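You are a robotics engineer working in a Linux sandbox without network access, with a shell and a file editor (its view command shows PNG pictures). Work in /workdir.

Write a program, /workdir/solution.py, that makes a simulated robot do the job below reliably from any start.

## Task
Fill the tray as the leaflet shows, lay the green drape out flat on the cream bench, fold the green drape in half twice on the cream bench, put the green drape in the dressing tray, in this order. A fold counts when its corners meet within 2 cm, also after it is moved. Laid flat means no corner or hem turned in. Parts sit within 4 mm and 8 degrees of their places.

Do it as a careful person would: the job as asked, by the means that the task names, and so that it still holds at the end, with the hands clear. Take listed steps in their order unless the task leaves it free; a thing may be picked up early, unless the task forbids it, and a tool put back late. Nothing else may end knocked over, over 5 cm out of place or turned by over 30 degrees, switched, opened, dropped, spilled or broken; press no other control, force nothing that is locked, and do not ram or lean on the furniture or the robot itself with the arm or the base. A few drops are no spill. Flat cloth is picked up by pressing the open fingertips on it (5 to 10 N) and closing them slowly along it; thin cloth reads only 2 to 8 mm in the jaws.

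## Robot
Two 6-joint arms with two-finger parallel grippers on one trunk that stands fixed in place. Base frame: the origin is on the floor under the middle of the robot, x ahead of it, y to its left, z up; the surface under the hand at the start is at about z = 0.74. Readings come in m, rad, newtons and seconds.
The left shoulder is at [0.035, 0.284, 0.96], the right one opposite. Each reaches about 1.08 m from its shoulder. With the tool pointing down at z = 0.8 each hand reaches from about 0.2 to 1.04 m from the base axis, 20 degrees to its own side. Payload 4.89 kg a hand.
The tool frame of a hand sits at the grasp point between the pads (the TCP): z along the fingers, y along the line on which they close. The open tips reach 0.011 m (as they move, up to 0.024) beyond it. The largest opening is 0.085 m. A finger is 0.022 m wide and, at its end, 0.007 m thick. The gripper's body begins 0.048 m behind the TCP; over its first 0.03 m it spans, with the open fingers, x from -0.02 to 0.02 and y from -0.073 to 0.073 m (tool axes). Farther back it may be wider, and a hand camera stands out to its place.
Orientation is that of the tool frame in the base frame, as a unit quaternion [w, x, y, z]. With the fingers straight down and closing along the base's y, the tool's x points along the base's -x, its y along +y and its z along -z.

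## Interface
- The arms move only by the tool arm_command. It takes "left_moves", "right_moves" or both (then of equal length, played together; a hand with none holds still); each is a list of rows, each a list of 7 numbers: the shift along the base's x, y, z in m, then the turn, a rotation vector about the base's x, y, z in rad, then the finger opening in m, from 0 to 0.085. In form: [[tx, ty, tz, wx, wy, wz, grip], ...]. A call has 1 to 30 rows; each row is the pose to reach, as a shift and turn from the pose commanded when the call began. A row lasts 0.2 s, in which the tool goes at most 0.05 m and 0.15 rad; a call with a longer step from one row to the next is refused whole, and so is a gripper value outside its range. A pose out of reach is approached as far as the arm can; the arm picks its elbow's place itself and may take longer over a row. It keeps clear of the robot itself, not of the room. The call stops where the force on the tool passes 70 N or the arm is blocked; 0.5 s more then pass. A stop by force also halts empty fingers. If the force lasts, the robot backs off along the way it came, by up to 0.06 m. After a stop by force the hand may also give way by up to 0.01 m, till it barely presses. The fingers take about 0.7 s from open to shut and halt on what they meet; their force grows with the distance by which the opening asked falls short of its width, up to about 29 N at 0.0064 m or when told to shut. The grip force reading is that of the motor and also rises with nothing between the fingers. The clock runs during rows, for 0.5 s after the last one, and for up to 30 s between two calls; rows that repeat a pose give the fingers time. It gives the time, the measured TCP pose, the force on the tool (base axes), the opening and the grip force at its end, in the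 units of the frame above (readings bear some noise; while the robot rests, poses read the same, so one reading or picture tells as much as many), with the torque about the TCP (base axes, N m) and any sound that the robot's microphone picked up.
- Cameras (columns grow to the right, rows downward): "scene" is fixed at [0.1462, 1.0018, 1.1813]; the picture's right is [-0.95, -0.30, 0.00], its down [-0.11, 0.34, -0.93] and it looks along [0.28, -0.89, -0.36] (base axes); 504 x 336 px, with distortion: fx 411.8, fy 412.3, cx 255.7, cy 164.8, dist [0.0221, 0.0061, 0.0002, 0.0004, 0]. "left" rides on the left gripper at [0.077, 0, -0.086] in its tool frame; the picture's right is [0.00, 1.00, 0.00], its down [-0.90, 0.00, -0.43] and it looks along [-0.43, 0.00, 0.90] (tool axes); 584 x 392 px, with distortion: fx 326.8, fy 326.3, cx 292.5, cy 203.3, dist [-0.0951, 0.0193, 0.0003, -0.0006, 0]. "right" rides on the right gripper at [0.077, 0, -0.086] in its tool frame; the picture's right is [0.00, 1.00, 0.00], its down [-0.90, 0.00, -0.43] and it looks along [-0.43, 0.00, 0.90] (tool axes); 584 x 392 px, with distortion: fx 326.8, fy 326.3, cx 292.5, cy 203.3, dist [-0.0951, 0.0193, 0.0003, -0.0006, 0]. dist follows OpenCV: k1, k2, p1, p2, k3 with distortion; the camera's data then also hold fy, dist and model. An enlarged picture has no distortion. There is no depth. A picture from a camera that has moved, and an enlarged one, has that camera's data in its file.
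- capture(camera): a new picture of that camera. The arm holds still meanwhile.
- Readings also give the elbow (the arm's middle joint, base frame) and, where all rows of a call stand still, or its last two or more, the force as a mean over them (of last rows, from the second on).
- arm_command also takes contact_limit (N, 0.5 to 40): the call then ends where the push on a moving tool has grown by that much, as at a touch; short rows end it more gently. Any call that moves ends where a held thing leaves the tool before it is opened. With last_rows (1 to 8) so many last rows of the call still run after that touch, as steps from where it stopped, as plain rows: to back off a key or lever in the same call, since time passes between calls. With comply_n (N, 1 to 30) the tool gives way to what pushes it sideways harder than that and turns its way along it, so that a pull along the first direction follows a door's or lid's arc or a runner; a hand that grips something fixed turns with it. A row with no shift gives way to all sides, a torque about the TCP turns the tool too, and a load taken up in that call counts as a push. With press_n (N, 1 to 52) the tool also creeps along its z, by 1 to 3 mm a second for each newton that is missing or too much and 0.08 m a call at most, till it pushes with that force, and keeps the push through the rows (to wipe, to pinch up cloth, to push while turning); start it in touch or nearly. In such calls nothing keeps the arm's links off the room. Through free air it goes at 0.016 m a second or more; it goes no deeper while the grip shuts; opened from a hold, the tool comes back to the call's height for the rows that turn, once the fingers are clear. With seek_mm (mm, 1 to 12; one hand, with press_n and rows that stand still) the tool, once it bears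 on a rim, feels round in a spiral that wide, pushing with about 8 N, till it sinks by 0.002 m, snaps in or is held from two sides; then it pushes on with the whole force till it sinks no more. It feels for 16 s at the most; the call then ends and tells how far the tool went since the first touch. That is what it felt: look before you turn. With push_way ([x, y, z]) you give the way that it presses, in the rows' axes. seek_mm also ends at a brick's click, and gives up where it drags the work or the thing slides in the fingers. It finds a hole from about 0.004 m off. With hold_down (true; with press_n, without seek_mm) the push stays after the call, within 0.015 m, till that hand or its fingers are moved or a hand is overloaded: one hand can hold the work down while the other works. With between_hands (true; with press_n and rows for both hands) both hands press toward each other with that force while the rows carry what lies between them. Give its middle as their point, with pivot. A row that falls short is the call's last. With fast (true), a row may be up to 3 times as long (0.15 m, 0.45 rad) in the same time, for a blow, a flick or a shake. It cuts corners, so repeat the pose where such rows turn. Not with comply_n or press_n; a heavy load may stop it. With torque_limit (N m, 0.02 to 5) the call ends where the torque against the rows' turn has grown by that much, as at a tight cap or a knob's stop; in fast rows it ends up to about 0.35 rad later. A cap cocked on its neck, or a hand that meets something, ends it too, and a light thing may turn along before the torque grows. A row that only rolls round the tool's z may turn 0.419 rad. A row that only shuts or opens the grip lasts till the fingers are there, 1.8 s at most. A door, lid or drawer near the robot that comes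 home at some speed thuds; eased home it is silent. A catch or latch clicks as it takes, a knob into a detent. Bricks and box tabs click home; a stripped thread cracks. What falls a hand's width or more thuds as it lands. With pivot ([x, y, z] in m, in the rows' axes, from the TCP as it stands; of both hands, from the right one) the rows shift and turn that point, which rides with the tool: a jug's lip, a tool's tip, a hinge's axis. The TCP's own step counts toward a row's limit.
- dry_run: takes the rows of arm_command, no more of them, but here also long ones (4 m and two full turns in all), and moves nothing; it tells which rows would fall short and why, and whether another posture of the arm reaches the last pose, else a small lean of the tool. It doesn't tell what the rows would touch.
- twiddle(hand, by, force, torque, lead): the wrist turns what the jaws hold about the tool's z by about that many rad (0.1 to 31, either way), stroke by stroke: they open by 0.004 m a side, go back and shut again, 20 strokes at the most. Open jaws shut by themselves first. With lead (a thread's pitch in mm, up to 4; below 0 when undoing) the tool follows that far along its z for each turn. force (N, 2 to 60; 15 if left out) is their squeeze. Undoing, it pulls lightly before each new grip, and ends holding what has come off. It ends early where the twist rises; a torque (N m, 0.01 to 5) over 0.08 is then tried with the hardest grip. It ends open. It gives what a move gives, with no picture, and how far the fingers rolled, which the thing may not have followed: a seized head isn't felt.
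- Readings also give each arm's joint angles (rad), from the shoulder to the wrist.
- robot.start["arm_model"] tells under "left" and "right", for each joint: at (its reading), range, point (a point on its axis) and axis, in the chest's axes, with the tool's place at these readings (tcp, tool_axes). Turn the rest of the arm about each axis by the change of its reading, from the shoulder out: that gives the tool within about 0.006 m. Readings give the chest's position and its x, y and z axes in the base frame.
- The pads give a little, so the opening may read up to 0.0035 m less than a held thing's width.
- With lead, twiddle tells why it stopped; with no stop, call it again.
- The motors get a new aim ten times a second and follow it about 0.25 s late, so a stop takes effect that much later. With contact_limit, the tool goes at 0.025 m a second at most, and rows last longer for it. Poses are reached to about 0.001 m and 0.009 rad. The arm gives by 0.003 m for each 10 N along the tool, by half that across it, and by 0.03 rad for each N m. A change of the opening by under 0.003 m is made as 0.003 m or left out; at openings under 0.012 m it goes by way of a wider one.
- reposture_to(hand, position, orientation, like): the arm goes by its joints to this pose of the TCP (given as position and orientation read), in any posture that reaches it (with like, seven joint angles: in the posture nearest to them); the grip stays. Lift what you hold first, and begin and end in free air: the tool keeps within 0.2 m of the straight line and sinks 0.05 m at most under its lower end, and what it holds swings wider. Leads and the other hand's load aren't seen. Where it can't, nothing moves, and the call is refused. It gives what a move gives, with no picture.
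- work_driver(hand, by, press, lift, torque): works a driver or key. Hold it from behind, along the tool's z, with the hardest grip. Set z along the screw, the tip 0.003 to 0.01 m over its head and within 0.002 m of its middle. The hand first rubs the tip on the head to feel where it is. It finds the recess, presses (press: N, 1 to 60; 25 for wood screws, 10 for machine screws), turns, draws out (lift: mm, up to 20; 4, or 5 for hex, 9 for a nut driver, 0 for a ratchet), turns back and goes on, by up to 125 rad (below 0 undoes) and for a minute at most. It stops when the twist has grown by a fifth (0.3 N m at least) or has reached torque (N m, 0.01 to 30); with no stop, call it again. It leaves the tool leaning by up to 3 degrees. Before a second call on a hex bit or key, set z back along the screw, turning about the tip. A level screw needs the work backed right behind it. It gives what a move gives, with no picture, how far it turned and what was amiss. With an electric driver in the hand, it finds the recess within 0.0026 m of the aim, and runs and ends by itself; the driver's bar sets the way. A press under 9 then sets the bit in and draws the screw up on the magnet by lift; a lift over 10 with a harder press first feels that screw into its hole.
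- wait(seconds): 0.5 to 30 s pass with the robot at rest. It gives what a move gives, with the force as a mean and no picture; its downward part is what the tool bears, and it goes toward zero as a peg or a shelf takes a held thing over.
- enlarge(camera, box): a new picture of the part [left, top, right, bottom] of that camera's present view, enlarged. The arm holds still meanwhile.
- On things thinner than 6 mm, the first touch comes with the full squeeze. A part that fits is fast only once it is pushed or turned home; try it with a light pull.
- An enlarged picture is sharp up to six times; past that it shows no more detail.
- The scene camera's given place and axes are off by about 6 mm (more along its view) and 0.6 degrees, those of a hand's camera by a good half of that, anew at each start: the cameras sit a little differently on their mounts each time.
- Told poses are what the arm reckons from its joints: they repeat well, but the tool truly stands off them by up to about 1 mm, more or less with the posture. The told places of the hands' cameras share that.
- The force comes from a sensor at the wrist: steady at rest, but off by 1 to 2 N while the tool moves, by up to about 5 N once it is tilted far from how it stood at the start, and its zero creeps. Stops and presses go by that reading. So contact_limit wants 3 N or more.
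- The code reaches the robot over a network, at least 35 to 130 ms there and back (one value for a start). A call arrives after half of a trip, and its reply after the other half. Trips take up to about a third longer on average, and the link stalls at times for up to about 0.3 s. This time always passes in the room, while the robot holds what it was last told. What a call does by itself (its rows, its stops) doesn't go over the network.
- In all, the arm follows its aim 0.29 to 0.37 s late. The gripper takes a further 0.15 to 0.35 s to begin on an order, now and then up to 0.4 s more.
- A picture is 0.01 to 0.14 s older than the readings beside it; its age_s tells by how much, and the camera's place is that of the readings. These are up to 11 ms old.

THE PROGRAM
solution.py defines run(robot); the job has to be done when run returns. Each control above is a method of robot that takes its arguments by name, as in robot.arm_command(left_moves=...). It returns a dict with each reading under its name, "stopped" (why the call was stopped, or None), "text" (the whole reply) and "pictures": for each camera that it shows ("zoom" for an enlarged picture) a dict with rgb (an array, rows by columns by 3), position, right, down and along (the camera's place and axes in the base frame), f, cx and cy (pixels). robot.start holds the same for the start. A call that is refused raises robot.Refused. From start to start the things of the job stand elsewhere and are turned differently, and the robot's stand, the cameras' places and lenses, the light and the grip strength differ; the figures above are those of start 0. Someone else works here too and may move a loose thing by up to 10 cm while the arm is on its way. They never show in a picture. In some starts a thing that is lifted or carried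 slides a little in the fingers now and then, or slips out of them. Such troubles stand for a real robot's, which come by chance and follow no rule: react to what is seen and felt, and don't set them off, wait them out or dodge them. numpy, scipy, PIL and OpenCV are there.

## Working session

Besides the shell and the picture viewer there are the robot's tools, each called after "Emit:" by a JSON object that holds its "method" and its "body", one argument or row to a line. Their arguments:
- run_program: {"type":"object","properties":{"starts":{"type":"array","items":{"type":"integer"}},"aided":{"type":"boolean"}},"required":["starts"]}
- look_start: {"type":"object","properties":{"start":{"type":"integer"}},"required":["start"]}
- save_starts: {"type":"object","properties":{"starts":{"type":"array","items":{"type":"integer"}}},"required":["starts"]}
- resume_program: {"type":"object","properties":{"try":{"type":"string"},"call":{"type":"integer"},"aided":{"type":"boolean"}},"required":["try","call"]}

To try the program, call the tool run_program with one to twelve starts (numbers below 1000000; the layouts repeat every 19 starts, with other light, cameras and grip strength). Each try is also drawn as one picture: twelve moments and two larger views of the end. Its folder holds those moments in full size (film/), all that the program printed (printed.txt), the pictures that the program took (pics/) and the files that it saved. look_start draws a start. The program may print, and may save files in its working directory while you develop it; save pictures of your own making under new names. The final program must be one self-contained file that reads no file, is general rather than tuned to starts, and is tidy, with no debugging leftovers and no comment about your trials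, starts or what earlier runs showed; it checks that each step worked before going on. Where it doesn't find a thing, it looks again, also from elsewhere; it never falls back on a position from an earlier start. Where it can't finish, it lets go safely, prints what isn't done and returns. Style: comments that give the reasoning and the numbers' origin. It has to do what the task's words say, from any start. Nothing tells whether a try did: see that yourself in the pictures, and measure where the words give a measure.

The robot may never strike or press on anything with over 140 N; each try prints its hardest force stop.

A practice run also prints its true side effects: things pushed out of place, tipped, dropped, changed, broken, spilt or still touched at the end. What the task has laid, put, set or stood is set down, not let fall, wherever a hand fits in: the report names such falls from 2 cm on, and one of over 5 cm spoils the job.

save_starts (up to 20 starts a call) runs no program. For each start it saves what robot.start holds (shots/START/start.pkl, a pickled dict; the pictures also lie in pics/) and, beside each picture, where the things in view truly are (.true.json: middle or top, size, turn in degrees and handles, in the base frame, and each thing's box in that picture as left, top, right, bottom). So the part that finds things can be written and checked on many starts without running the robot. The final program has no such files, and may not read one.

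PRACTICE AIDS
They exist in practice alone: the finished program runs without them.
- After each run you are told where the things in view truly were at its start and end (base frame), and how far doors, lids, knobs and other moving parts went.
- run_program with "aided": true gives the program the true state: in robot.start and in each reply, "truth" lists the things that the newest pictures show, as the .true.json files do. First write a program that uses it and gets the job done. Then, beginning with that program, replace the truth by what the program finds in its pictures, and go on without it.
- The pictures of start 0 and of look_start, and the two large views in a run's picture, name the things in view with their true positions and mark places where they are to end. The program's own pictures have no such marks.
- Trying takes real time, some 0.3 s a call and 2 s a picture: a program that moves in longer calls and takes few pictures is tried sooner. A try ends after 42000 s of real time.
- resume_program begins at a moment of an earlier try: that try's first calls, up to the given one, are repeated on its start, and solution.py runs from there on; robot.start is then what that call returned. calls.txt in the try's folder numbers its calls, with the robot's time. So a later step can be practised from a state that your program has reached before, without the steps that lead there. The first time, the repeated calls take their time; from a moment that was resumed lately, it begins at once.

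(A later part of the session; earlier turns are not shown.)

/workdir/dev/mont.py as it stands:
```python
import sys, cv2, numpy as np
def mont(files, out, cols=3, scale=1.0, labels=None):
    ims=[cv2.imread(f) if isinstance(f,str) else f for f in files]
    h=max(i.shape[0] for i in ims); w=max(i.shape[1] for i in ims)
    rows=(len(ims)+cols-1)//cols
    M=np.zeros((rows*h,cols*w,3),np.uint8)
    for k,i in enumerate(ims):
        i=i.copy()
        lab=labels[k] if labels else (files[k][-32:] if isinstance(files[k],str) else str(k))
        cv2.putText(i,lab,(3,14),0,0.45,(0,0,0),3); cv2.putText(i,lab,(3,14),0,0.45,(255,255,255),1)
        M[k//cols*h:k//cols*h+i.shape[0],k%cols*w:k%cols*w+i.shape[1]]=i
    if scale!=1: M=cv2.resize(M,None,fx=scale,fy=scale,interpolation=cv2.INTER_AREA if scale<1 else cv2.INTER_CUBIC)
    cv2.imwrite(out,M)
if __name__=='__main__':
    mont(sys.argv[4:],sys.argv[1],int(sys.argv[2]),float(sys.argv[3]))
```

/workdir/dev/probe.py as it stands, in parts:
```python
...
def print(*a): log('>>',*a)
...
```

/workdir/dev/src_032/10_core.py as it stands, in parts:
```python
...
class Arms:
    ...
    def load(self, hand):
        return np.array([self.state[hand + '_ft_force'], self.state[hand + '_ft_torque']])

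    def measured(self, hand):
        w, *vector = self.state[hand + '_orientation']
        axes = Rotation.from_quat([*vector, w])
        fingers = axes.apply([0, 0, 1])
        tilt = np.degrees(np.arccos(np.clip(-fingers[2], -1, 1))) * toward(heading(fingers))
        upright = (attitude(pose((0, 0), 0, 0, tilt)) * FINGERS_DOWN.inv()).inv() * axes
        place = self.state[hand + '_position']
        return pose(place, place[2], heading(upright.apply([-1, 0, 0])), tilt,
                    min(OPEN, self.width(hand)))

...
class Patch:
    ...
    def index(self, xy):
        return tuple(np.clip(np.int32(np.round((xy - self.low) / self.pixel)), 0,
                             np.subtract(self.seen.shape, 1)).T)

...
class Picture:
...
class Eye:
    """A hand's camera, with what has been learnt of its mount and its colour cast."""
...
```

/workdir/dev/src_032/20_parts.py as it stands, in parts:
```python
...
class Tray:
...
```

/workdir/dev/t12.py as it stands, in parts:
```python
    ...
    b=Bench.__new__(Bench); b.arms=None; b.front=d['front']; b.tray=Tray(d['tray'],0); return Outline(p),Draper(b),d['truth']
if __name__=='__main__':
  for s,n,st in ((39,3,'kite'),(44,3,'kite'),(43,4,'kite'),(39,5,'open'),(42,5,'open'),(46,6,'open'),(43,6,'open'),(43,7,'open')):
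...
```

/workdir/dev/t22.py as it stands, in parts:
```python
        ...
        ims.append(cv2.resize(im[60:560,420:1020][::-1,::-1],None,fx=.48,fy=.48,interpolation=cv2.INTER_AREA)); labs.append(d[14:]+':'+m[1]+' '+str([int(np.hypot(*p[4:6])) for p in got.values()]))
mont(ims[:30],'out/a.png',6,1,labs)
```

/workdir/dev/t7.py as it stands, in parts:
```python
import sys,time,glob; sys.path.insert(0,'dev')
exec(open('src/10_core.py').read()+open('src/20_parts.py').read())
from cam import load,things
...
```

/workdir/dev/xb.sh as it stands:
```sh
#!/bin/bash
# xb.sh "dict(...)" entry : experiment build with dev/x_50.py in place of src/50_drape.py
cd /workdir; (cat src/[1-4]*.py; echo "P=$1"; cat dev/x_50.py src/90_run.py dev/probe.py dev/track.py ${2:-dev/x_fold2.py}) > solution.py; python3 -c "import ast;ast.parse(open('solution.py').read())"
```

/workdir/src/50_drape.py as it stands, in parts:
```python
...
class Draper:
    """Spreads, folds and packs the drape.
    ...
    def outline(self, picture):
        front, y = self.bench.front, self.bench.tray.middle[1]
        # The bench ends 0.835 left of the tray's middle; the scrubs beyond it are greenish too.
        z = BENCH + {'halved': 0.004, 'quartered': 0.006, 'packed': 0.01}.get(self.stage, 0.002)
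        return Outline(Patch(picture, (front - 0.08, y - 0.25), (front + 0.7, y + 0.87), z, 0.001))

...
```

```bash
cd /workdir; head -50 runs/051_start113/log.txt | cut -c1-260; ls runs/051_start113/pics | head -80 | tr '\n' ' '
```

```text
[11 19s] tray [ 0.6729 -0.3244] -0.0 front 0.4 mount [ 0.07 -0.06  0.11] [1.5, 1.2, 8.0]
[17 32s] picked first gallipot err [1.8, 0.5] 0.05 yaw 0.0
[21 39s] STOP stopped in row 8 (right hand): the force on the tool passed its limit at 70 N (the readings are from after the 0.0851 0.0492
[21 39s] >> Trying again: the arm was stopped: stopped in row 8 (right hand): the force on the tool passed its limit at 70 N (the readings are from after the stop); the commanded pose is now the measured one
[28 53s] picked first gallipot err [1.3, 0.9] 0.0492 yaw 30.0
[32 59s] lowered -0.6 off [0.6, 0.1] vs tray [1.1, -1.3]
[36 63s] seated True ([-1.0, 0.7], 0.764, 0)
[42 72s] >> Trying again: the second gallipot is not to be seen
[48 80s] >> Trying again: the second gallipot is not to be seen
[48 80s] >> gave up second gallipot
[54 92s] picked iodine vial err [0.5, -1.1] 0.0314 yaw 0.0
[55 93s] STOP stopped in row 5 (right hand): the held thing left the tool; the commanded pose is now the measured one 0.0851 0.0
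[55 93s] >> Trying again: the load slipped out of the fingers
[62 103s] >> Trying again: the iodine vial is not to be seen
[62 103s] >> gave up iodine vial
[68 113s] picked spirit vial err [1.5, 1.4] 0.0314 yaw 0.0
[69 115s] STOP stopped in row 8 (right hand): the held thing left the tool; the commanded pose is now the measured one 0.0851 0.0
[69 115s] >> Trying again: the load slipped out of the fingers
[76 124s] >> Trying again: the spirit vial is not to be seen
[76 124s] >> gave up spirit vial
[82 136s] picked suture tube err [2.5, -0.9] 0.0248 yaw 0.0
[86 142s] lowered 3.3 off [-0.2, -0.2] vs tray [2.0, -1.3]
[90 147s] seated True ([-1.9, 0.7], 0.782, 0)
[93 153s] VIEW 1 heap area 0.29 sides [272, 194, 259, 196] flaw 73 shear -26.8 ('open', 0.3, 'dist', [89, 119, 158, 169, 178, 288])
[99 162s] left mount [ 0.13 -0.07 -0.08] [1.0, 1.4, -0.3]
[102 166s] VIEW 2 heap area 0.29 sides [274, 195, 260, 196] flaw 73 shear -27.4 ('open', 0.3, 'dist', [89, 119, 158, 169, 178, 288])
[110 181s] pinch heap {'left': (2.2, 26, [-0.0, 1.0])}
[110 181s]    press [[('l', 7.9, 25.2, 44.8)], [('l', 8.0, 25.1, 44.8)], [('l', 7.0, 27.5, 2.2)]]
[114 191s] clearance 8.4 11.0
[123 211s] VIEW 3 kite area 0.40 sides [166, 453, 154, 511] flaw 75 shear -1.0 ('open', 0.41, 'dist', [132, 182, 227, 303, 360, 520])
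[141 241s] pinch kite {'right': (4.4, 11, [12.0, 3.0]), 'left': (3.0, 11, [-11.0, -4.0])}
[141 241s]    press [[('l', 8.3, 24.7, 46.6), ('r', 0.6, 26.9, 45.9)], [('l', 7.6, 24.5, 46.2), ('r', 8.3, 24.5, 46.2)], [('l', 6.9, 24.7, 46.6), ('r', 7.5, 24.2, 46.2)], [('l', 9.3, 24.3, 46.2), ('r', 8.6, 24.1, 46.2)], [('l', 7.4, 24.4, 46.2), ('r', 8.0, 24.
[152 268s] VIEW 4 open area 0.47 sides [327, 151, 398, 267] flaw 31 shear 123.8 ('open', 0.47, 'dist', [175, 206, 211, 257, 357, 468])
[170 294s] pinch open {'right': (1.9, -95, [0.0, -0.0]), 'left': (4.1, -109, [-1.0, 0.0])}
[170 294s]    press [[('l', 8.3, 24.1, 45.9), ('r', 10.4, 24.0, 46.2)], [('l', 7.6, 23.8, 45.9), ('r', 7.3, 24.2, 45.9)], [('l', 7.8, 23.8, 45.9), ('r', 7.6, 24.3, 46.2)], [('l', 7.8, 23.8, 45.9), ('r', 7.5, 24.3, 45.9)], [('l', 7.9, 23.8, 45.9), ('r', 7.5, 24
[180 320s] VIEW 5 open area 0.89 sides [351, 363, 362, 399] flaw 20 shear 9.8 ('open', 0.89, 'dist', [327, 343, 355, 394, 498, 506])
[193 344s] pinch open {'right': (3.0, -89, [1.0, -0.0]), 'left': (7.8, -92, [-0.0, 0.0])}
[193 344s]    press [[('l', 7.6, 23.8, 46.6), ('r', 7.7, 23.0, 46.6)], [('l', 8.7, 23.6, 46.6), ('r', 8.4, 23.0, 47.4)], [('l', 8.6, 23.8, 46.6), ('r', 8.4, 23.0, 47.4)], [('l', 7.2, 23.9, 46.2), ('r', 7.4, 23.1, 46.6)], [('l', 7.8, 26.9, 7.8), ('r', 7.8, 25.7
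[203 371s] VIEW 6 open area 0.93 sides [391, 336, 391, 392] flaw 8 shear 14.2 ('open', 0.92, 'dist', [311, 382, 390, 392, 498, 542])
[220 402s] pinch open {'right': (6.7, -91, [0.0, 0.0]), 'left': (2.2, -90, [-1.0, 0.0])}
[220 402s]    press [[('l', 10.3, 23.2, 46.6), ('r', 9.5, 23.0, 46.6)], [('l', 7.6, 23.4, 46.2), ('r', 6.8, 23.0, 46.6)], [('l', 8.8, 23.5, 46.2), ('r', 7.7, 23.1, 46.6)], [('l', 7.3, 23.5, 45.9), ('r', 7.2, 23.1, 46.6)], [('l', 9.0, 23.5, 46.2), ('r', 7.1, 23
[234 431s] VIEW 7 open area 0.98 sides [388, 376, 390, 388] flaw 8 shear 4.4 ('open', 0.98, 'dist', [381, 385, 389, 394, 544, 551])
[245 443s] TRACK fold_across down [[0.442, 0.328, 0.741], [0.831, 0.306, 0.745], [0.82, -0.074, 0.741], [0.435, -0.066, 0.748]] [46.2, 46.6] [[0.635, 0.3012, 0.7404], [0.6259, -0.0467, 0.7401]]
[247 456s] TRACK fold_across shut [[0.46, 0.33, 0.741], [0.813, 0.316, 0.746], [0.804, -0.078, 0.741], [0.452, -0.066, 0.747]] [3.0, 3.0] [[0.636, 0.3014, 0.7429], [0.6269, -0.0463, 0.7429]]
[247 456s] pinch open {'left': (3.0, -91, [-0.0, 0.0]), 'right': (3.0, 88, [0.0, 0.0])}
[247 456s]    press [[('l', 6.4, 23.3, 45.9), ('r', 9.1, 23.0, 46.6)], [('l', 8.2, 23.1, 46.6), ('r', 7.4, 23.1, 46.6)], [('l', 7.1, 23.4, 46.2), ('r', 7.5, 23.1, 46.6)], [('l', 8.3, 25.9, 3.0), ('r', 6.8, 25.9, 3.0)]]
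[250 461s] TRACK fold_across hung [[0.385, 0.34, 0.79], [0.389, 0.334, 0.791], [0.38, -0.053, 0.79], [0.374, -0.053, 0.791]] [3.0, 3.0] [[0.3735, 0.3185, 0.9708], [0.3733, -0.0299, 0.9712]]
[252 461s] hung [3.0, 3.0] span 347.8 [[0.381, 0.338, 0.79], [0.384, 0.333, 0.79], [0.382, -0.053, 0.79], [0.374, -0.053, 0.791]]
[254 465s] TRACK fold_across laid [[0.436, 0.341, 0.743], [0.437, 0.339, 0.741], [0.441, -0.056, 0.741], [0.437, -0.053, 0.749]] [3.0, 3.0] [[0.615, 0.3184, 0.751], [0.615, -0.0294, 0.751]]
[260 476s] VIEW 8 halved area 0.50 sides [194, 383, 193, 393] flaw 8 shear -1.2 ('open', 0.5, 'dist', [3, 9, 392, 394, 395, 397])
000_left.json 000_left.png 000_right.json 000_right.png 000_scene.json 000_scene.png 003_right.json 003_right.png 006_right.json 006_right.png 008_right.json 008_right.png 011_right.json 011_right.png 014_right.json 014_right.png 016_right.json 016_right.png 019_right.json 019_right.png 024_right.json 024_right.png 030_right.json 030_right.png 033_right.json 033_right.png 038_right.json 038_right.png 045_right.json 045_right.png 048_right.json 048_right.png 050_right.json 050_right.png 053_right.json 053_right.png 055_right.json 055_right.png 057_right.json 057_right.png 060_right.json 060_right.png 062_right.json 062_right.png 065_right.json 065_right.png 072_right.json 072_right.png 075_right.json 075_right.png 078_right.json 078_right.png 080_right.json 080_right.png 082_right.json 082_right.png 090_right.json 090_right.png 092_right.json 092_right.png 094_right.json 094_right.png 097_right.json 097_right.png 099_right.json 099_right.png 104_right.json 104_right.png 111_right.json 111_right.png 115_left.json 115_left.png 117_left.json 117_left.png 119_left.json 119_left.png 122_left.json 122_left.png 125_left.json 125_left.png 
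```

```bash
cd /workdir; sed -n 36,44p runs/051_start125/log.txt | cut -c1-250; cat dev/t12.py | head -30; cat > dev/t23.py <<'EOF'
import json,pickle,sys
exec(''.join(open('src/'+f).read() for f in ('10_core.py','20_parts.py','30_fill.py','40_outline.py','50_drape.py')))
def shot(f):
    s=json.load(open(f+'.json')); s['rgb']=cv2.imread(f+'.png')[:,:,::-1]; s['position']=np.array(s['position']); return s
if __name__=='__main__':
  t=pickle.load(open('runs/051_start125/top08.pkl','rb'))
  class B: pass
  b=B(); b.front=t['front']; b.tray=Tray(t['tray'],0); b.arms=None; d=Draper(b); e=Eye(None,'left'); e.bench_tint=t['tint']; print(t['tint'])
  ims=[]
  for n in (535,537,540,542,544):
    p=Picture(e,shot('runs/051_start125/pics/%d_left'%n),.085); o=d.outline(p); print(n,p.shot['position'],o.whole,o.area,o.points.min(0),o.points.max(0))
    im=o.patch.rgb[:,:,::-1].astype(np.uint8).copy(); im[~o.patch.seen]//=2; im[o.patch.index(o.points)]=(0,0,255); ims.append(cv2.resize(im[::-1,::-1],None,fx=.5,fy=.5))
  cv2.imwrite('out/a.png',np.vstack([np.hstack(ims[:2]),np.hstack(ims[2:4])]))
EOF
python3 dev/t23.py; python3 dev/mont.py out/b.png 3 0.8 runs/051_start113/pics/0{16,19,24,38,57,72}_right.png; sed -n 19,23p runs/051_start113/calls.txt | cut -c1-600
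```

```text
[219 412s] VIEW 7 open area 0.99 sides [392, 368, 397, 400] flaw 15 shear -0.8 ('open', 0.97, 'dist', [345, 381, 387, 394, 518, 546])
[234 432s] STOP stopped in row 11 (left hand): the held thing left the tool; the commanded pose is now the measured one 0.0056 0.0027
[235 434s] pinch open {'right': (3.2, -90, [0.0, 0.0]), 'left': (2.7, -79, [-1.0, -0.0])}
[235 434s]    press [[('l', 11.5, 22.3, 46.4), ('r', 6.0, 23.1, 46.1)], [('l', 8.3, 22.0, 46.4), ('r', 8.3, 23.0, 46.1)], [('l', 7.2, 21.7, 46.4), ('r', 8.3, 22.9, 46.1)], [('l', 9.1, 21.7, 46.1), ('r', 8.6, 22.9, 46.1)], [('l', 9.7, 21.8, 46.4), ('r
[249 463s] VIEW 8 open area 0.99 sides [397, 379, 387, 392] flaw 26 shear -21.4 ('open', 0.97, 'dist', [361, 371, 384, 394, 517, 550])
[256 480s] pinch open {'right': (4.4, -92, [1.0, 0.0]), 'left': (3.6, -59, [0.0, -0.0])}
[256 480s]    press [[('l', 10.9, 22.6, 46.4), ('r', 5.0, 22.9, 46.4)], [('l', 8.9, 25.6, 3.6), ('r', 4.4, 25.6, 4.4)]]
[274 516s] >> Trying again: the drape is not to be seen whole
[285 528s] >> Trying again: the drape is not to be seen whole
# offline: pairs/holds on saved top pkl files
import sys,glob,pickle; sys.path.insert(0,'dev')
exec(''.join(open(f).read() for f in sorted(glob.glob('src/[1-5]*.py'))))
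def outline(f):
    d=pickle.load(open(f,'rb')); p=Patch.__new__(Patch); p.low=d['low']; p.pixel=.001; p.rgb=d['rgb'].astype(np.float32); p.seen=d['seen']
    p.xy=p.low+np.stack(np.meshgrid(*map(np.arange,p.seen.shape),indexing='ij'),-1)*.001
    l=np.log(p.rgb+4); p.tint=l[...,::2]-l[...,1:2]-d['tint']
    b=Bench.__new__(Bench); b.arms=None; b.front=d['front']; b.tray=Tray(d['tray'],0); return Outline(p),Draper(b),d['truth']
if __name__=='__main__':
  for s,n,st in ((39,3,'kite'),(44,3,'kite'),(43,4,'kite'),(39,5,'open'),(42,5,'open'),(46,6,'open'),(43,6,'open'),(43,7,'open')):
    o,D,t=outline(f'runs/029_start{s}/top{n:02d}.pkl'); D.stage=st; b,e=D.lane(); D.let_go_at=np.array([e,b[1]])
    oc=np.array(t['own_corners'])[:,:2]
    for r,l in D.pairs(o)[:1]:
        print(s,n,[(int(distance(oc,o.at(i)).argmin()),int(distance(oc,o.at(i)).min()*1000)) for i in (r,l)],[({h:None if p is None else (int(p[3]),int(np.hypot(*p[4:6]))) for h,p in T.items()},[int(v) for v in W.values()]) for T,W in D.holds(o,r,l)][:2])
[ 0.06825471 -0.24389839]
535 [0.3994 0.077  1.2992] False 0.14731400011644066 [ 0.37500023 -0.0758586 ] [0.792      0.35686173]
537 [0.4486 0.1437 1.2992] False 0.1479460002658862 [ 0.375      -0.07593036] [0.79290556 0.35676995]
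540 [0.3381 0.1438 1.2991] False 0.14738500129734963 [ 0.37502596 -0.07605196] [0.79359579 0.3559112 ]
542 [ 0.4994 -0.0559  1.2997] False 0.13597250006618955 [ 0.41500193 -0.07506127] [0.7929624  0.35763444]
544 [0.4991 0.2944 1.2998] False 0.13525999884087087 [ 0.41811895 -0.0766309 ] [0.79299879 0.35557287]
19 34.9 s capture
20 36.3 s arm_command
21 39.0 s arm_command
22 40.4 s arm_command
23 42.9 s arm_command
```

View /workdir/out/a.png

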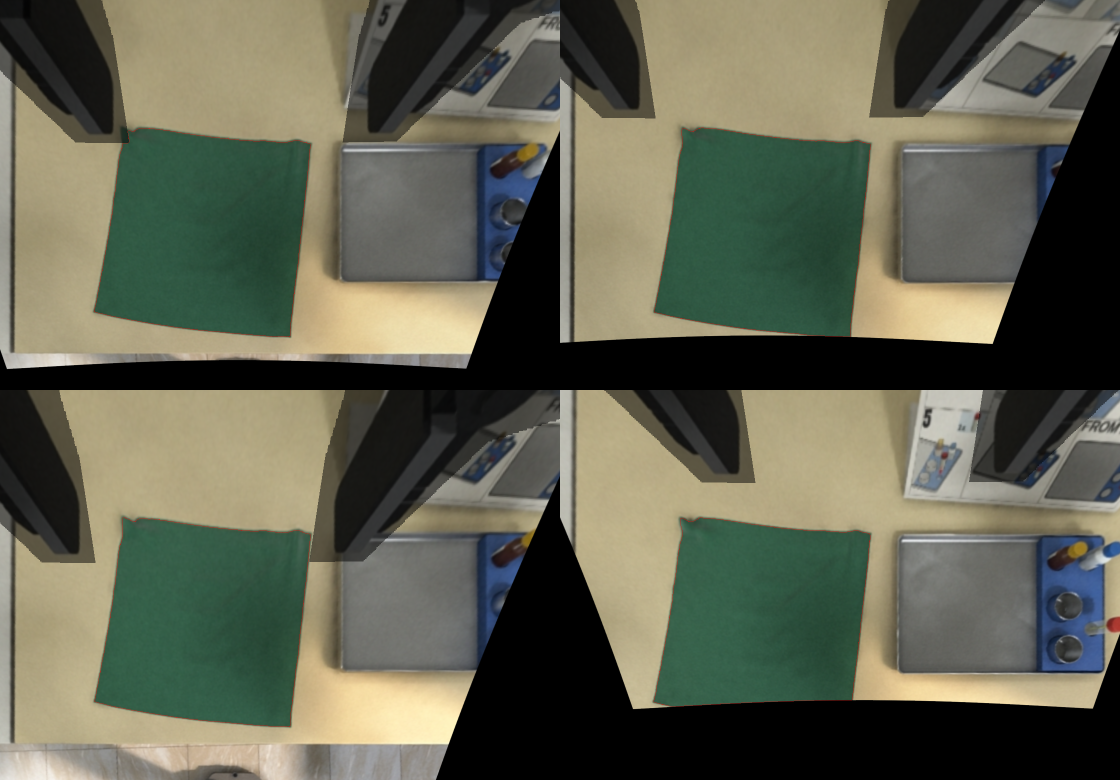

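View /workdir/out/b.png

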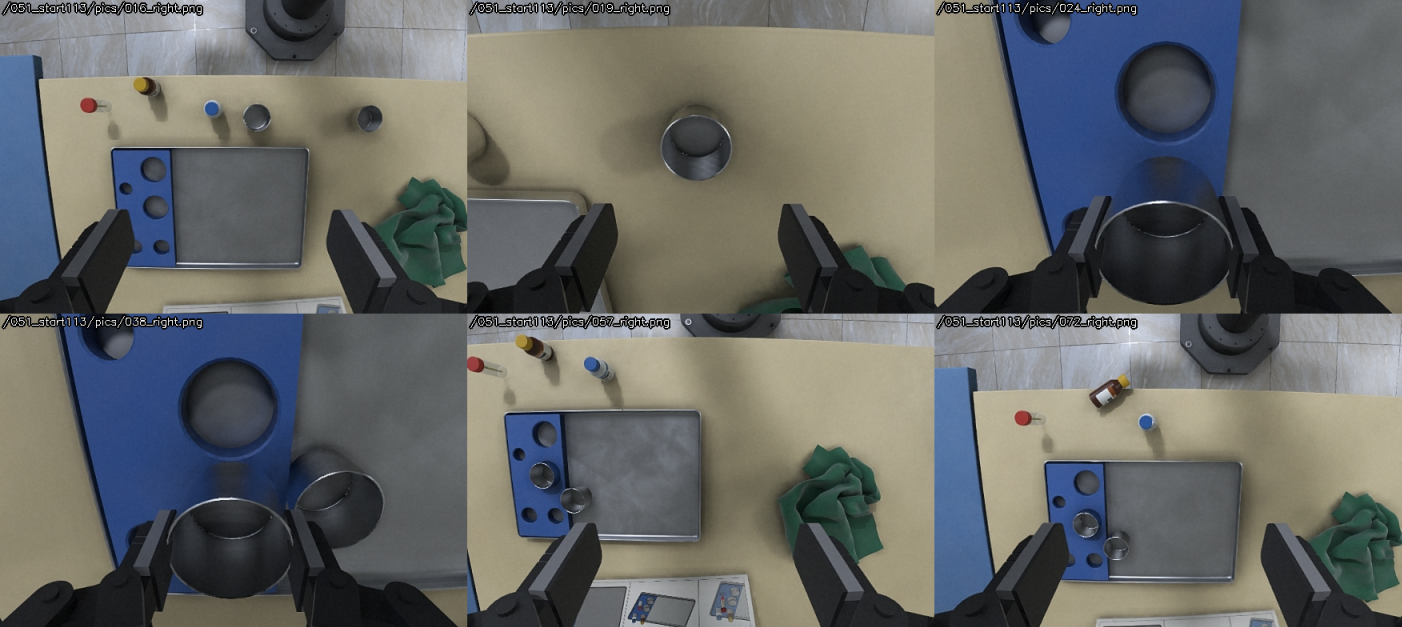

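```bash
cd /workdir; for r in 059 060 061 062; do echo == $r; grep STEP runs/${r}_start89/log.txt | cut -c1-250; done; grep -l "slipped" runs/*/log.txt | tr '\n' ' '; echo; grep -h -B2 "slipped" runs/032_start97/log.txt | cut -c1-200 | head; cat runs/051_start113/printed.txt | head -20
```

```text
== 059
[0 0s] STEP {'aim': -0.001, 'ir': 0.027, 'steps': 'w50 L d46,9 c0,12 s a55,1 R g36,4! o16,4! o0,4 s! u9,2 e45,8! h l'}
[4 534s] STEP start ({'T1': [482, 437, 2], 'B1': [485, 442, 1], 'T2': [485, 44, 2], 'B2': [490, 46, 1]}, 'D', 398)
[4 534s] STEP mid [481.0, 241.8] [672.7, 243.9]
[16 562s] STEP g36,4 [4.4, 36.4] tips [np.float64(53.7), np.float64(4.0)] ({'T1': [503, 425, 2], 'B1': [506, 431, 1], 'T2': [505, 56, 2], 'B2': [510, 59, 1]}, 'D', 375)
[19 578s] STEP o16,4 [4.4, 15.6] tips [np.float64(53.7), np.float64(4.0)] ({'T1': [497, 413, 2], 'B1': [500, 418, 1], 'T2': [501, 67, 2], 'B2': [506, 68, 1]}, 'D', 351)
[23 586s] STEP s [4.4, 4.0] tips [np.float64(53.7), np.float64(4.0)] ({'T1': [492, 403, 2], 'B1': [494, 408, 1], 'T2': [494, 76, 2], 'B2': [500, 77, 1]}, 'D', 332)
[27 590s] STEP e45,8 [4.4, 4.0] tips [np.float64(45.0), np.float64(44.5)] ({'T1': [485, 392, 2], 'B1': [488, 397, 1], 'T2': [484, 88, 2], 'B2': [489, 88, 1]}, 'D', 309)
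[29 594s] STEP h [4.0, 4.0] ({'T1': [386, 48, 74], 'B1': [391, 30, 71], 'T2': [412, 32, 74], 'B2': [403, 30, 70]}, 'D', 30)
[35 602s] STEP l [50.0, 50.4] ({'T1': [510, 19, 5], 'B1': [511, 16, 3], 'T2': [522, 16, 1], 'B2': [512, 20, 2]}, 'D', 13)
== 060
[0 0s] STEP {'aim': 0.004, 'aim2': 0.003, 'ir': 0.025, 'steps': 'w50 L d46,9 c0,12 s a55,1 R g36,5! o0,8 s! u9,2 e45,8 h l13 v'}
[4 534s] STEP start ({'T1': [482, 437, 2], 'B1': [485, 442, 1], 'T2': [485, 44, 2], 'B2': [490, 46, 1]}, 'D', 398)
[4 534s] STEP mid [481.0, 246.8] [672.6, 246.9]
[14 558s] STEP g36,5 [2.0, 36.0] tips [np.float64(53.0), np.float64(5.0)] ({'T1': [503, 431, 2], 'B1': [505, 440, 1], 'T2': [509, 52, 2], 'B2': [511, 53, 1]}, 'D', 388)
[18 581s] STEP s [2.0, 8.4] tips [np.float64(53.0), np.float64(5.0)] ({'T1': [499, 415, 2], 'B1': [502, 433, 1], 'T2': [505, 64, 2], 'B2': [508, 62, 1]}, 'D', 371)
[22 589s] STEP h [2.0, 2.4] ({'T1': [437, 44, 61], 'B1': [448, 280, -41], 'T2': [443, 38, 58], 'B2': [515, 191, 1]}, 'D', 261)
[26 597s] STEP l [50.0, 50.4] ({'T1': [499, 25, 2], 'B1': [409, 284, -32], 'T2': [492, 36, 1], 'B2': [619, 198, 1]}, 'D', 276)
== 061
[0 0s] STEP {'aim': -0.005, 'aim2': -0.004, 'ir': 0.025, 'steps': 'w50 L d46,9 c0,12 s a55,1 R g36,5! o0,8 s! u9,2 e45,8 h l13 v'}
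[4 534s] STEP start ({'T1': [482, 437, 2], 'B1': [485, 442, 1], 'T2': [485, 44, 2], 'B2': [490, 46, 1]}, 'D', 398)
[4 534s] STEP mid [481.0, 237.8] [672.7, 240.3]
[14 553s] STEP g36,5 [4.8, 36.4] tips [np.float64(53.2), np.float64(5.0)] ({'T1': [504, 423, 2], 'B1': [507, 429, 1], 'T2': [503, 52, 2], 'B2': [508, 54, 1]}, 'D', 377)
[18 581s] STEP s [4.0, 4.0] tips [np.float64(53.2), np.float64(5.0)] ({'T1': [492, 398, 2], 'B1': [495, 403, 1], 'T2': [493, 73, 1], 'B2': [499, 72, 1]}, 'D', 331)
[22 589s] STEP h [4.0, 4.0] ({'T1': [397, 50, 73], 'B1': [413, 31, 69], 'T2': [433, 31, 74], 'B2': [415, 27, 70]}, 'D', 40)
[26 597s] STEP l [50.0, 50.0] ({'T1': [500, 33, 5], 'B1': [500, 31, 3], 'T2': [512, 27, 1], 'B2': [501, 34, 1]}, 'D', 14)
== 062
[0 0s] STEP {'aim': 0.003, 'aim2': 0.003, 'il': 0.007, 'ir': 0.023, 'steps': 'w50 L d46,9 c0,12 s! a55,1 R g36,5! o0,8 s! u9,2 e45,8 h l13'}
[4 534s] STEP start ({'T1': [482, 437, 2], 'B1': [485, 442, 1], 'T2': [485, 44, 2], 'B2': [490, 46, 1]}, 'D', 398)
[4 534s] STEP mid [481.0, 245.8] [672.6, 246.9]
[12 549s] STEP s [3.6, 50.4] tips [np.float64(2.3), np.float64(30.0)] ({'T1': [498, 434, 2], 'B1': [500, 439, 1], 'T2': [500, 48, 2], 'B2': [504, 50, 1]}, 'D', 391)
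[16 554s] STEP g36,5 [3.6, 36.0] tips [np.float64(54.0), np.float64(5.0)] ({'T1': [504, 431, 2], 'B1': [507, 436, 1], 'T2': [510, 54, 2], 'B2': [515, 57, 1]}, 'D', 382)
[20 577s] STEP s [3.6, 3.6] tips [np.float64(54.0), np.float64(5.0)] ({'T1': [498, 412, 2], 'B1': [502, 421, 1], 'T2': [505, 66, 2], 'B2': [510, 67, 1]}, 'D', 355)
[24 584s] STEP h [3.6, 3.6] ({'T1': [402, 56, 70], 'B1': [434, 45, 54], 'T2': [446, 42, 61], 'B2': [432, 47, 53]}, 'D', 47)
[28 592s] STEP l [50.4, 50.4] ({'T1': [495, 39, 5], 'B1': [486, 42, 3], 'T2': [495, 43, 1], 'B2': [488, 48, 1]}, 'D', 12)
runs/029_start38/log.txt runs/030_start49/log.txt runs/031_start66/log.txt runs/031_start68/log.txt runs/031_start81/log.txt runs/031_start82/log.txt runs/032_start100/log.txt runs/032_start102/log.txt runs/032_start87/log.txt runs/032_start96/log.txt runs/032_start97/log.txt runs/051_start112/log.txt runs/051_start113/log.txt runs/051_start120/log.txt 
[17 30s] picked first gallipot err [0.4, -1.2] 0.0496 yaw 0.0
[18 32s] STOP stopped in row 6 (right hand): the held thing left the tool; the commanded pose is now the measured one 0.0852 0.0
[18 32s] >> Trying again: the load slipped out of the fingers
CRASH GiveUp()
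```

```bash
cd /workdir; cat dev/c2.py; ls runs/051*/close*.pkl | wc -l; python3 dev/rounds.py '051*' | cut -c1-420
```

```text
# c2.py glob... : contrast-stretched green channel of the zooms
import sys,glob,pickle,numpy as np,cv2
sys.path.insert(0,'dev'); from close import proj
rows=[]
for f in sum([sorted(glob.glob(g)) for g in sys.argv[1:]],[]):
    D=pickle.load(open(f,'rb')); row=[]
    for name,full,z in D['views']:
        rgb=cv2.GaussianBlur(z['rgb'].astype(np.float32),(0,0),1.5); g=np.log(rgb[...,1]+4); m=np.log(rgb[...,0]+4)-g<-.3
        lo,hi=np.percentile(g[m],[3,97]); mid=np.median(g[m]); im=np.clip((g-mid)/.35*128+128,0,255).astype(np.uint8); im=cv2.cvtColor(im,cv2.COLOR_GRAY2BGR)
        k=480/im.shape[1]; im=cv2.resize(im,(480,int(im.shape[0]*k)),interpolation=cv2.INTER_AREA); im=np.vstack([im,np.zeros((400,480,3),np.uint8)])[:322].copy()
        c=np.array(D['truth']['own_corners'])
        for q in proj(z,c,D['mount'])*k: cv2.circle(im,tuple(int(v) for v in q),2,(0,0,255),-1)
        row.append(im)
    rows.append(np.hstack(row))
cv2.imwrite('out/a.png',np.vstack(rows))
19
109: | 2h 0.24 p9.2 | 3k 0.44 p2.4,2.7 | 4o 0.33 p2.4 | 5k 0.37 p8.5,4.4 | 6o 0.44 p2.4 | 7k 0.37 p3.7,6.1 | 8o 0.30 p2.4 | 9k 0.37 p3.7,4.8 | 10o 0.30 p2.7 | 11k 0.31 p4.4,8.8 | 12o 0.32 p4.4 | 13k 0.37 p3.7,3.1 | 14o 0.25 p6.1 | 15k 0.29 p4.1,3.1 | 16o 0.29 p4.1 | 17k 0.25 p4.1,3.7 | 18o 0.29 p4.1 | 19k 0.21 p3.1,4.8 | 20o 0.24 p4.8 | 21k 0.38 p2.4,9.2 | 22o 0.33 p2.4 | 23k 0.31 p4.1,4.4 | 24o 0.55 p2.0,2.7 | 25o 0
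   26 open 0.98 [387,372,394,394] f17 s18.6 d[351,362,385,391] p2.7,3.1
   27 open 0.98 [392,374,389,393] f24 s-16.1 d[360,372,380,387] p4.8,4.4
   28 open 0.98 [389,377,389,393] f21 s27.4 d[366,369,375,377] p0.0,3.7 >the pinch did not take the cloth
   29 open 0.97 [386,385,387,383] f19 s29.3 d[358,365,374,381] p4.8,2.7 END t 1431.6 real 13417
111: | 2h 0.24 p2.3 | 3k 0.40 p3.6,4.0 | 4o 0.56 p3.2,11.5 | 5o 0.77 p5.2,6.5 | 6o 0.73 p3.2,1.6 >the pinch did not take the cloth | 7o 0.72 p2.9,3.6
   8 open 0.98 [391,371,393,390] f9 s5.5 d[371,388,392,392] p5.2,2.9
   9 open 0.99 [389,378,396,392] f11 s-2.6 d[383,388,390,395] p2.9,2.9
   10 halv 0.50 [196,386,192,393] f8 s-0.7 d[4,5] p4.3,6.5
   11 quar 0.25 [197,195,198,195] f3 s4.4 d[9] p9.5,13.7
   12 pack 0.26 [198,195,198,204] f8 s5.1 d[12] p2.3 | 13k 0.41 p12.4,6.8 | 14o 0.41 p3.6,2.3 | 15o 0.35 p0.0 >the pinch did not take the cloth | 16h 0.36 p0.0 >the pinch did not take the cloth | 17h 0.36 p2.9 | 18k 0.27 p3.6,4.9 | 19o 0.34 p4.0 | 20k 0.36 p3.6,4.0 | 21o 0.35 p2.9 | 22k 0.42 p3.6,2.9 | 23o 0.59 p2.3 | 24k 0.52 p2.9,2.3 | 25o 0.83 p2.9,2.9
   26 open 0.97 [383,366,400,392] f14 s1.9 d[356,388,395,397] p2.9,4.0
   27 open 0.98 [393,374,385,392] f6 s3.4 d[379,383,391,396] p2.9,2.9
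   28 halv 0.50 [195,383,192,395] f7 s-4.8 d[5,5] p5.2,5.9
   29 quar 0.26 [199,190,196,218] f11 s3.5 d[36] p3.2 END t 1468.6 real 13159
112: >the fingers missed the first galli | 2h 0.24 p2.8 | 3k 0.37 p8.4,2.4 | 4o 0.60 p2.4,2.4
   5 open 0.94 [392,350,394,379] f13 s2.2 d[365,369,385,391] p2.8,2.4
   6 open 0.99 [394,377,387,394] f9 s-2.1 d[380,390,392,397] p2.8,2.8
   7 halv 0.50 [193,387,193,396] f7 s-2.9 d[3,4] p10.5,4.9 >the pinch did not take the cloth
   8 halv 0.46 [195,349,195,377] f12 s-2.0 d[3,4] p4.6 | 9k 0.31 p3.2,4.6 | 10o 0.36 p3.2 | 11k 0.35 p2.8,2.1 | 12o 0.57 p5.9,2.8 | 13o 0.88 p2.8,9.1 | 14o 0.90 p6.6,8.0 | 15o 0.90 p6.3,6.3
   16 open 1.00 [392,375,394,396] f10 s5.2 d[383,390,390,394] p2.4,2.4
   17 open 0.99 [393,370,391,399] f9 s-7.8 d[377,384,391,395] p4.6,2.8 >the load slipped out of the finger | 18h 0.18 p3.5 | 19k 0.29 p5.9,5.9 | 20o 0.31 p2.8 | 21k 0.29 p3.5,8.8 | 22o 0.51 p2.8,3.2
   23 open 0.97 [396,368,381,395] f8 s-0.6 d[372,374,392,395] p2.8,2.8
   24 halv 0.50 [194,383,192,397] f8 s-3.1 d[7,8] p4.6,5.6
   25 quar 0.27 [207,192,195,214] f21 s7.6 d[43] p8.8 | 26k 0.52 p2.4,4.9 | 27o 0.61 p2.4,11.2
   28 open 0.97 [394,366,388,397] f19 s13.6 d[365,369,391,395] p6.3,2.4
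   29 open 0.98 [392,372,390,394] f8 s-5.7 d[379,381,388,392] p2.8,2.8 END t 1580.8 real 13756
113: >the arm was stopped: stopped in ro >the second gallipot is not to be s >the second gallipot is not to be s >gave up second gallipot >the load slipped out of the finger >the iodine vial is not to be seen >gave up iodine vial >the load slipped out of the finger >the spirit vial is not to be seen >gave up spirit vial | 2h 0.29 p2.2 | 3k 0.40 p4.4,3.0 | 4o 0.47 p1.9,4.1 | 5o 0.89 p3.0,7.8 | 6o 0.93 p6.7,2.2
   7 open 0.98 [388,376,390,388] f8 s4.4 d[381,385,389,394] p3.0,3.0
   8 halv 0.50 [194,383,193,393] f8 s-1.2 d[3,9] p4.4,4.1
   9 quar 0.26 [196,195,200,195] f3 s5.1 d[14] p6.3,4.4
   10 pack 0.24 [187,203,198,174] f7 s2.2 d[10] p4.1 | 11k 0.33 p4.1,5.9 | 12o 0.38 p2.2 | 13k 0.43 p3.0,5.2 | 14o 0.41 p3.7,2.2
   15 open 0.98 [391,372,390,393] f17 s-16.6 d[357,372,389,396] p6.7,7.0
   16 open 0.95 [389,353,388,398] f15 s1.1 d[303,374,383,397] p6.3,8.5
   17 open 0.95 [393,362,371,393] f9 s-0.3 d[362,374,393,394] p2.2,2.2
   18 open 0.99 [390,377,391,390] f8 s5.8 d[381,388,389,392] p2.2,2.2
   19 open 0.97 [389,368,392,396] f26 s-13.5 d[337,363,388,394] p2.2,2.2
   20 open 0.95 [392,365,376,391] f10 s4.2 d[369,371,392,394] p3.0,3.0
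   21 open 0.97 [391,372,385,392] f12 s-5.6 d[378,389,390,391] p2.2,2.2
   22 open 0.98 [391,374,391,392] f9 s9.6 d[380,387,390,394] p3.0,2.2
   23 open 0.99 [390,375,392,393] f8 s-1.0 d[379,388,389,395] p2.2,3.0
   24 halv 0.49 [201,386,186,392] f9 s1.5 d[4,8] p4.4,4.8
   25 quar 0.26 [199,196,199,197] f6 s1.9 d[15] p7.0,8.5
   26 pack 0.24 [191,205,195,175] f7 s-0.1 d[12] p2.2 | 27k 0.24 p6.3,4.4 | 28o 0.32 p2.2 | 29k 0.36 p7.0,3.0 END t 1574.8 real 14044
114: | 2h 0.22 p0.0 >the pinch did not take the cloth | 3h 0.22 p1.6 >the pinch did not take the cloth | 4h 0.22 p2.8 | 5k 0.43 p9.6,2.8 | 6o 0.65 p3.2,11.6 | 7o 0.75 p7.2,10.8 | 8o 0.74 p6.4,6.8
   9 open 0.97 [386,368,391,392] f11 s1.0 d[380,387,392,395] p2.8,2.8
   10 open 0.98 [391,367,390,393] f8 s-1.3 d[374,389,391,396] p2.8,3.2
   11 halv 0.50 [194,384,191,392] f7 s-2.4 d[5,6] p5.2,8.0
   12 quar 0.26 [204,191,195,203] f12 s3.3 d[24] p4.0 | 13k 0.30 p6.4,8.4 | 14o 0.38 p1.6 >the pinch did not take the cloth | 15h 0.38 p4.0 | 16k 0.36 p2.8,4.8 | 17o 0.31 p2.8 | 18k 0.29 p7.2,5.2 | 19o 0.73 p2.8,4.0 | 20o 0.79 p3.2,2.8
   21 open 0.96 [382,370,392,387] f10 s7.7 d[374,384,387,387] p6.4,2.8
   22 open 0.98 [388,371,391,391] f7 s5.5 d[386,387,388,392] p6.8,3.6
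   23 open 0.96 [388,358,390,396] f12 s-4.4 d[341,383,389,394] p5.2,6.4
   24 open 0.96 [392,369,375,390] f15 s-8.7 d[368,383,391,395] p2.8,2.8
   25 open 0.97 [385,371,391,389] f7 s4.9 d[374,388,389,394] p6.0,6.4
   26 open 0.98 [389,369,391,392] f7 s3.0 d[384,387,389,394] p2.8,3.2
   27 halv 0.49 [194,383,191,393] f7 s0.2 d[2,4] p4.8,11.6 >the pinch did not take the cloth
   28 halv 0.44 [195,334,191,358] f11 s-0.0 d[6,8] p3.6 | 29k 0.41 p5.2,3.6 END t 1450.5 real 13494
117: | 2h 0.23 p2.4 | 3k 0.43 p3.5,3.5 | 4o 0.37 p2.9 | 5k 0.31 p9.2,3.5 | 6o 0.34 p2.4 | 7k 0.32 p3.3,4.0 | 8o 0.45 p7.7,8.8 | 9o 0.66 p2.4,7.3 | 10o 0.69 p4.0,2.4
   11 open 0.98 [390,380,389,391] f9 s3.0 d[371,388,389,393] p2.4,2.9
   12 halv 0.49 [192,388,191,389] f7 s-2.4 d[5,5] p3.5,4.4
   13 quar 0.25 [200,189,190,205] f13 s11.3 d[16] p0.0 SHORT >an arm cannot get there >the arm was stopped: stopped in ro | 14h 0.25 p3.5 | 15k 0.29 p8.4,6.8 | 16o 0.33 p2.4 | 17k 0.40 p2.9,2.4 | 18o 0.51 p5.9,10.3 | 19o 0.89 p2.4,2.4 | 20o 0.90 p2.9,2.9
   21 open 0.98 [388,369,392,393] f7 s7.1 d[379,388,389,395] p2.9,2.9
   22 open 0.98 [391,371,390,391] f8 s-0.7 d[376,388,389,391] p3.3,2.9
   23 halv 0.49 [193,383,191,392] f8 s-3.7 d[3,4] p4.4,4.4
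   24 quar 0.27 [207,194,196,210] f22 s4.6 d[39] p3.3 | 25k 0.36 p3.3,4.8 | 26o 0.83 p4.0,8.4
   27 open 0.97 [390,358,393,399] f10 s10.0 d[370,389,390,395] p2.9,2.9
   28 open 0.98 [390,371,391,392] f7 s0.3 d[382,389,391,392] p2.9,2.9 END t 1434.3 real 13007
119: | 2h 0.23 p2.5 | 3k 0.48 p2.9,2.5 | 4o 0.50 p2.5,4.0 | 5o 0.81 p2.5,3.2 | 6o 0.92 p2.9,2.5
   7 open 0.94 [390,366,369,387] f9 s18.5 d[354,381,388,394] p2.5,3.2 | 8o 0.92 p2.5,2.5 | 9o 0.93 p2.5,3.6 | 10o 0.92 p2.9,3.6 | 11o 0.93 p2.9,2.9 | 12o 0.92 p2.5,0.0 >the pinch did not take the cloth
   13 open 0.94 [380,372,381,383] f9 s-5.2 d[382,382,392,393] p2.9,2.5
   14 halv 0.49 [188,387,192,395] f13 s-2.9 d[14,15] p3.2 | 15k 0.40 p4.4,6.5 | 16o 0.46 p3.6,1.5 >the pinch did not take the cloth | 17o 0.46 p3.2,2.5 | 18o 0.55 p3.2 | 19k 0.31 p2.5,10.8 | 20o 0.66 p2.5,2.1 | 21o 0.92 p1.1,2.9 >the pinch did not take the cloth | 22o 0.92 p6.5,2.9 | 23o 0.91 p2.5,2.5 | 24o 0.91 p3.6,2.9 | 25o 0.93 p2.5,2.9 | 26o 0.92 p0.8,2.9 >the pinch did not take the cloth | 27o 0.90 p3.6,2.9 | 2
120: | 2h 0.23 p1.9 | 3k 0.45 p1.9,1.9 | 4o 0.71 p3.6,7.7 | 5o 0.80 p2.4,2.4
   6 open 0.99 [392,374,391,391] f9 s0.5 d[382,390,391,396] p2.9,2.9
   7 halv 0.50 [194,385,192,395] f6 s-2.8 d[3,7] p4.1,4.8
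   8 quar 0.25 [206,189,195,198] f8 s3.7 d[17] p3.1,4.3 >the pinch did not take the cloth
   9 quar 0.25 [197,189,196,196] f7 s0.2 d[17] p8.4,4.1
   10 pack 0.26 [203,193,198,201] f8 s-1.6 d[18] p2.4 | 11k 0.31 p3.6,5.5 | 12o 0.30 p4.1 | 13k 0.42 p3.1,3.6 | 14o 0.44 p2.4,6.7 | 15o 0.74 p2.9,2.9
   16 open 0.98 [392,378,385,390] f8 s1.4 d[388,389,390,393] p2.4,2.9
   17 halv 0.50 [195,385,192,392] f7 s-0.1 d[4,10] p9.6,5.3
   18 quar 0.26 [198,192,200,208] f12 s3.8 d[24] p4.3 | 19k 0.17 p4.8,8.9 | 20o 0.16 p2.4 | 21k 0.19 p4.8,3.6 | 22o 0.31 p3.6 | 23k 0.32 p1.7,6.7 >the load slipped out of the finger | 24k 0.24 p2.4,3.1 | 25o 0.58 p2.9,3.6 | 26o 0.74 p6.5,1.9
   27 open 0.96 [387,355,395,398] f22 s16.6 d[325,360,387,388] p2.4,2.4
   28 open 0.98 [390,372,389,393] f8 s-4.7 d[383,388,391,391] p2.9,2.9
   29 halv 0.49 [194,383,191,394] f7 s-1.6 d[6,9] p4.1,6.0 END t 1496.7 real 13953
121: | 2h 0.25 p7.6 | 3k 0.45 p2.9,4.0 | 4o 0.42 p2.9,2.1
   5 open 0.97 [392,370,381,394] f6 s2.5 d[376,383,392,397] p3.6,2.9
   6 halv 0.50 [194,384,195,394] f7 s-0.3 d[4,5] p4.4,4.4
   7 quar 0.27 [232,202,204,188] f34 s2.5 d[80] p0.0 SHORT >an arm cannot get there >the arm was stopped: stopped in ro | 8h 0.27 p4.0 | 9k 0.30 p6.1,2.5 | 10o 0.57 p2.9,3.6 | 11o 0.69 p3.2,2.9
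   12 open 0.96 [396,368,374,387] f11 s4.5 d[371,382,390,392] p2.1,2.5
   13 open 0.97 [383,372,395,395] f26 s16.6 d[325,370,389,394] p2.5,7.2
   14 open 0.99 [389,373,394,395] f8 s0.3 d[379,389,390,393] p2.9,2.9
   15 halv 0.50 [193,385,194,395] f10 s4.7 d[11,24] p8.0,11.6 >the pinch did not take the cloth
   16 halv 0.45 [190,354,195,362] f10 s4.1 d[12,22] p3.2 | 17k 0.39 p3.6,4.0 | 18o 0.34 p0.0 >the pinch did not take the cloth | 19h 0.35 p0.0 >the pinch did not take the cloth | 20h 0.35 p3.2 | 21k 0.43 p3.2,6.5 | 22o 0.28 p3.2 | 23k 0.34 p6.8,3.2 | 24o 0.43 p2.9,2.5
   25 open 0.96 [395,363,379,393] f15 s-13.3 d[377,379,392,394] p6.5,4.4
   26 open 0.98 [387,371,395,394] f11 s10.6 d[376,390,390,392] p2.9,2.9
   27 open 0.99 [390,374,392,393] f8 s-2.3 d[381,387,390,393] p2.9,2.5
   28 halv 0.50 [196,387,190,393] f8 s-1.4 d[5,5] p4.4,10.1 >the pinch did not take the cloth END t 1441.7 real 12981
123: | 2h 0.24 p2.4 | 3k 0.45 p7.9,1.9 | 4o 0.71 p6.5,3.6 | 5o 0.91 p4.3,4.1 | 6o 0.92 p3.6,2.9
   7 open 0.97 [385,374,392,390] f18 s14.6 d[371,380,388,399] p3.1,3.1 | 8o 0.93 p3.6,1.9 | 9o 0.90 p4.1,4.1 | 10o 0.91 p3.1,5.3
   11 open 0.98 [388,376,392,390] f6 s4.5 d[385,389,390,398] p2.4,2.9
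   12 halv 0.49 [194,385,190,383] f7 s-1.3 d[8,196] p5.3,3.6
   13 quar 0.27 [209,202,195,205] f20 s7.2 d[61] p2.4 | 14k 0.42 p3.1,1.7 | 15o 0.43 p3.6,6.7 | 16o 0.93 p2.9,2.4
   17 open 0.96 [390,362,388,394] f9 s0.1 d[370,381,391,394] p4.3,4.3
   18 open 0.98 [394,373,390,391] f7 s-3.9 d[384,388,389,392] p2.4,2.4
   19 halv 0.50 [196,386,192,390] f7 s-3.3 d[8,10] p4.1,4.3
   20 quar 0.25 [190,197,200,193] f4 s0.9 d[14] p4.3,7.7
   21 pack 0.26 [202,195,198,205] f13 s2.5 d[20] p2.4 | 22k 0.33 p2.9,1.9 | 23o 0.67 p3.1,3.1 | 24o 0.91 p3.6,7.9 | 25o 0.91 p2.4,6.0 | 26o 0.91 p3.1,2.9
   27 open 0.98 [388,378,392,388] f8 s4.1 d[386,388,389,397] p2.9,2.9
   28 halv 0.47 [191,383,175,394] f22 s-1.3 d[4,5] p2.4 | 29k 0.35 p3.6,6.0 END t 1526.8 real 13561
125: >the fingers missed the first galli | 2h 0.24 p2.4 | 3k 0.53 p2.4,2.0 | 4o 0.73 p4.8,3.6 | 5o 0.92 p2.4,2.4
   6 open 1.01 [394,381,394,396] f11 s5.3 d[375,390,391,394] p2.4,2.4
   7 open 0.99 [392,368,397,400] f15 s-0.8 d[345,381,387,394] p3.2,2.7
   8 open 0.99 [397,379,387,392] f26 s-21.4 d[361,371,384,394] p4.4,3.6 >the drape is not to be seen whole >the drape is not to be seen whole >the drape is not to be seen whole >the drape is not to be seen whole >the drape is not to be seen whole >the drape is not to be seen whole >the drape is not to be seen whole >the drape is not to be seen whole >the drape is not to be seen whole >the drape is not to be seen whol
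129: | 2h 0.24 p2.7 | 3k 0.40 p10.9,2.0 | 4o 0.43 >the arm was stopped: stopped in ro | 5o 0.43 >the arm was stopped: stopped in ro | 6o 0.43 p2.4 | 7k 0.47 p3.7,2.4 | 8o 0.42 p3.7,2.4 | 9o 0.79 p2.4 | 10k 0.38 p3.1,4.8 | 11o 0.38 p2.4 | 12k 0.35 p3.1,7.1 | 13o 0.35 p0.0 >the pinch did not take the cloth | 14h 0.35 p2.7 | 15k 0.27 p4.1,6.5 | 16o 0.39 p2.4 | 17k 0.29 p2.7,5.4 | 18o 0.64 p2.4 | 19k 0.52 p2.7,2.7 | 20o 
   21 open 0.96 [389,362,389,395] f15 s14.7 d[367,371,391,396] p0.0,2.4 >the pinch did not take the cloth
   22 open 0.96 [390,375,382,388] f14 s17.4 d[366,380,387,387] p6.5,2.7
   23 open 0.97 [389,373,389,389] f8 s-1.9 d[376,381,390,391] p3.7,2.7
   24 halv 0.49 [195,384,191,389] f9 s-2.5 d[9,12] p12.9,9.2 >the pinch did not take the cloth
   25 halv 0.44 [195,351,190,344] f6 s-1.6 d[13,13] p4.1 | 26k 0.38 p4.4,11.6 | 27o 0.51 p2.7,12.2 | 28o 0.49 SHORT >an arm cannot get there | 29o 0.49 p2.4 END t 1306.3 real 11486
```

```bash
cd /workdir; python3 dev/mont.py out/a.png 6 0.85 $(ls runs/051_start109/top*.png | sed -n 2,25p); python3 dev/mont.py out/b.png 6 0.85 $(ls runs/051_start120/top*.png | sed -n '10,15p;18,26p') $(ls runs/051_start114/top*.png | sed -n '12,20p')
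```

```text
(no output)
```

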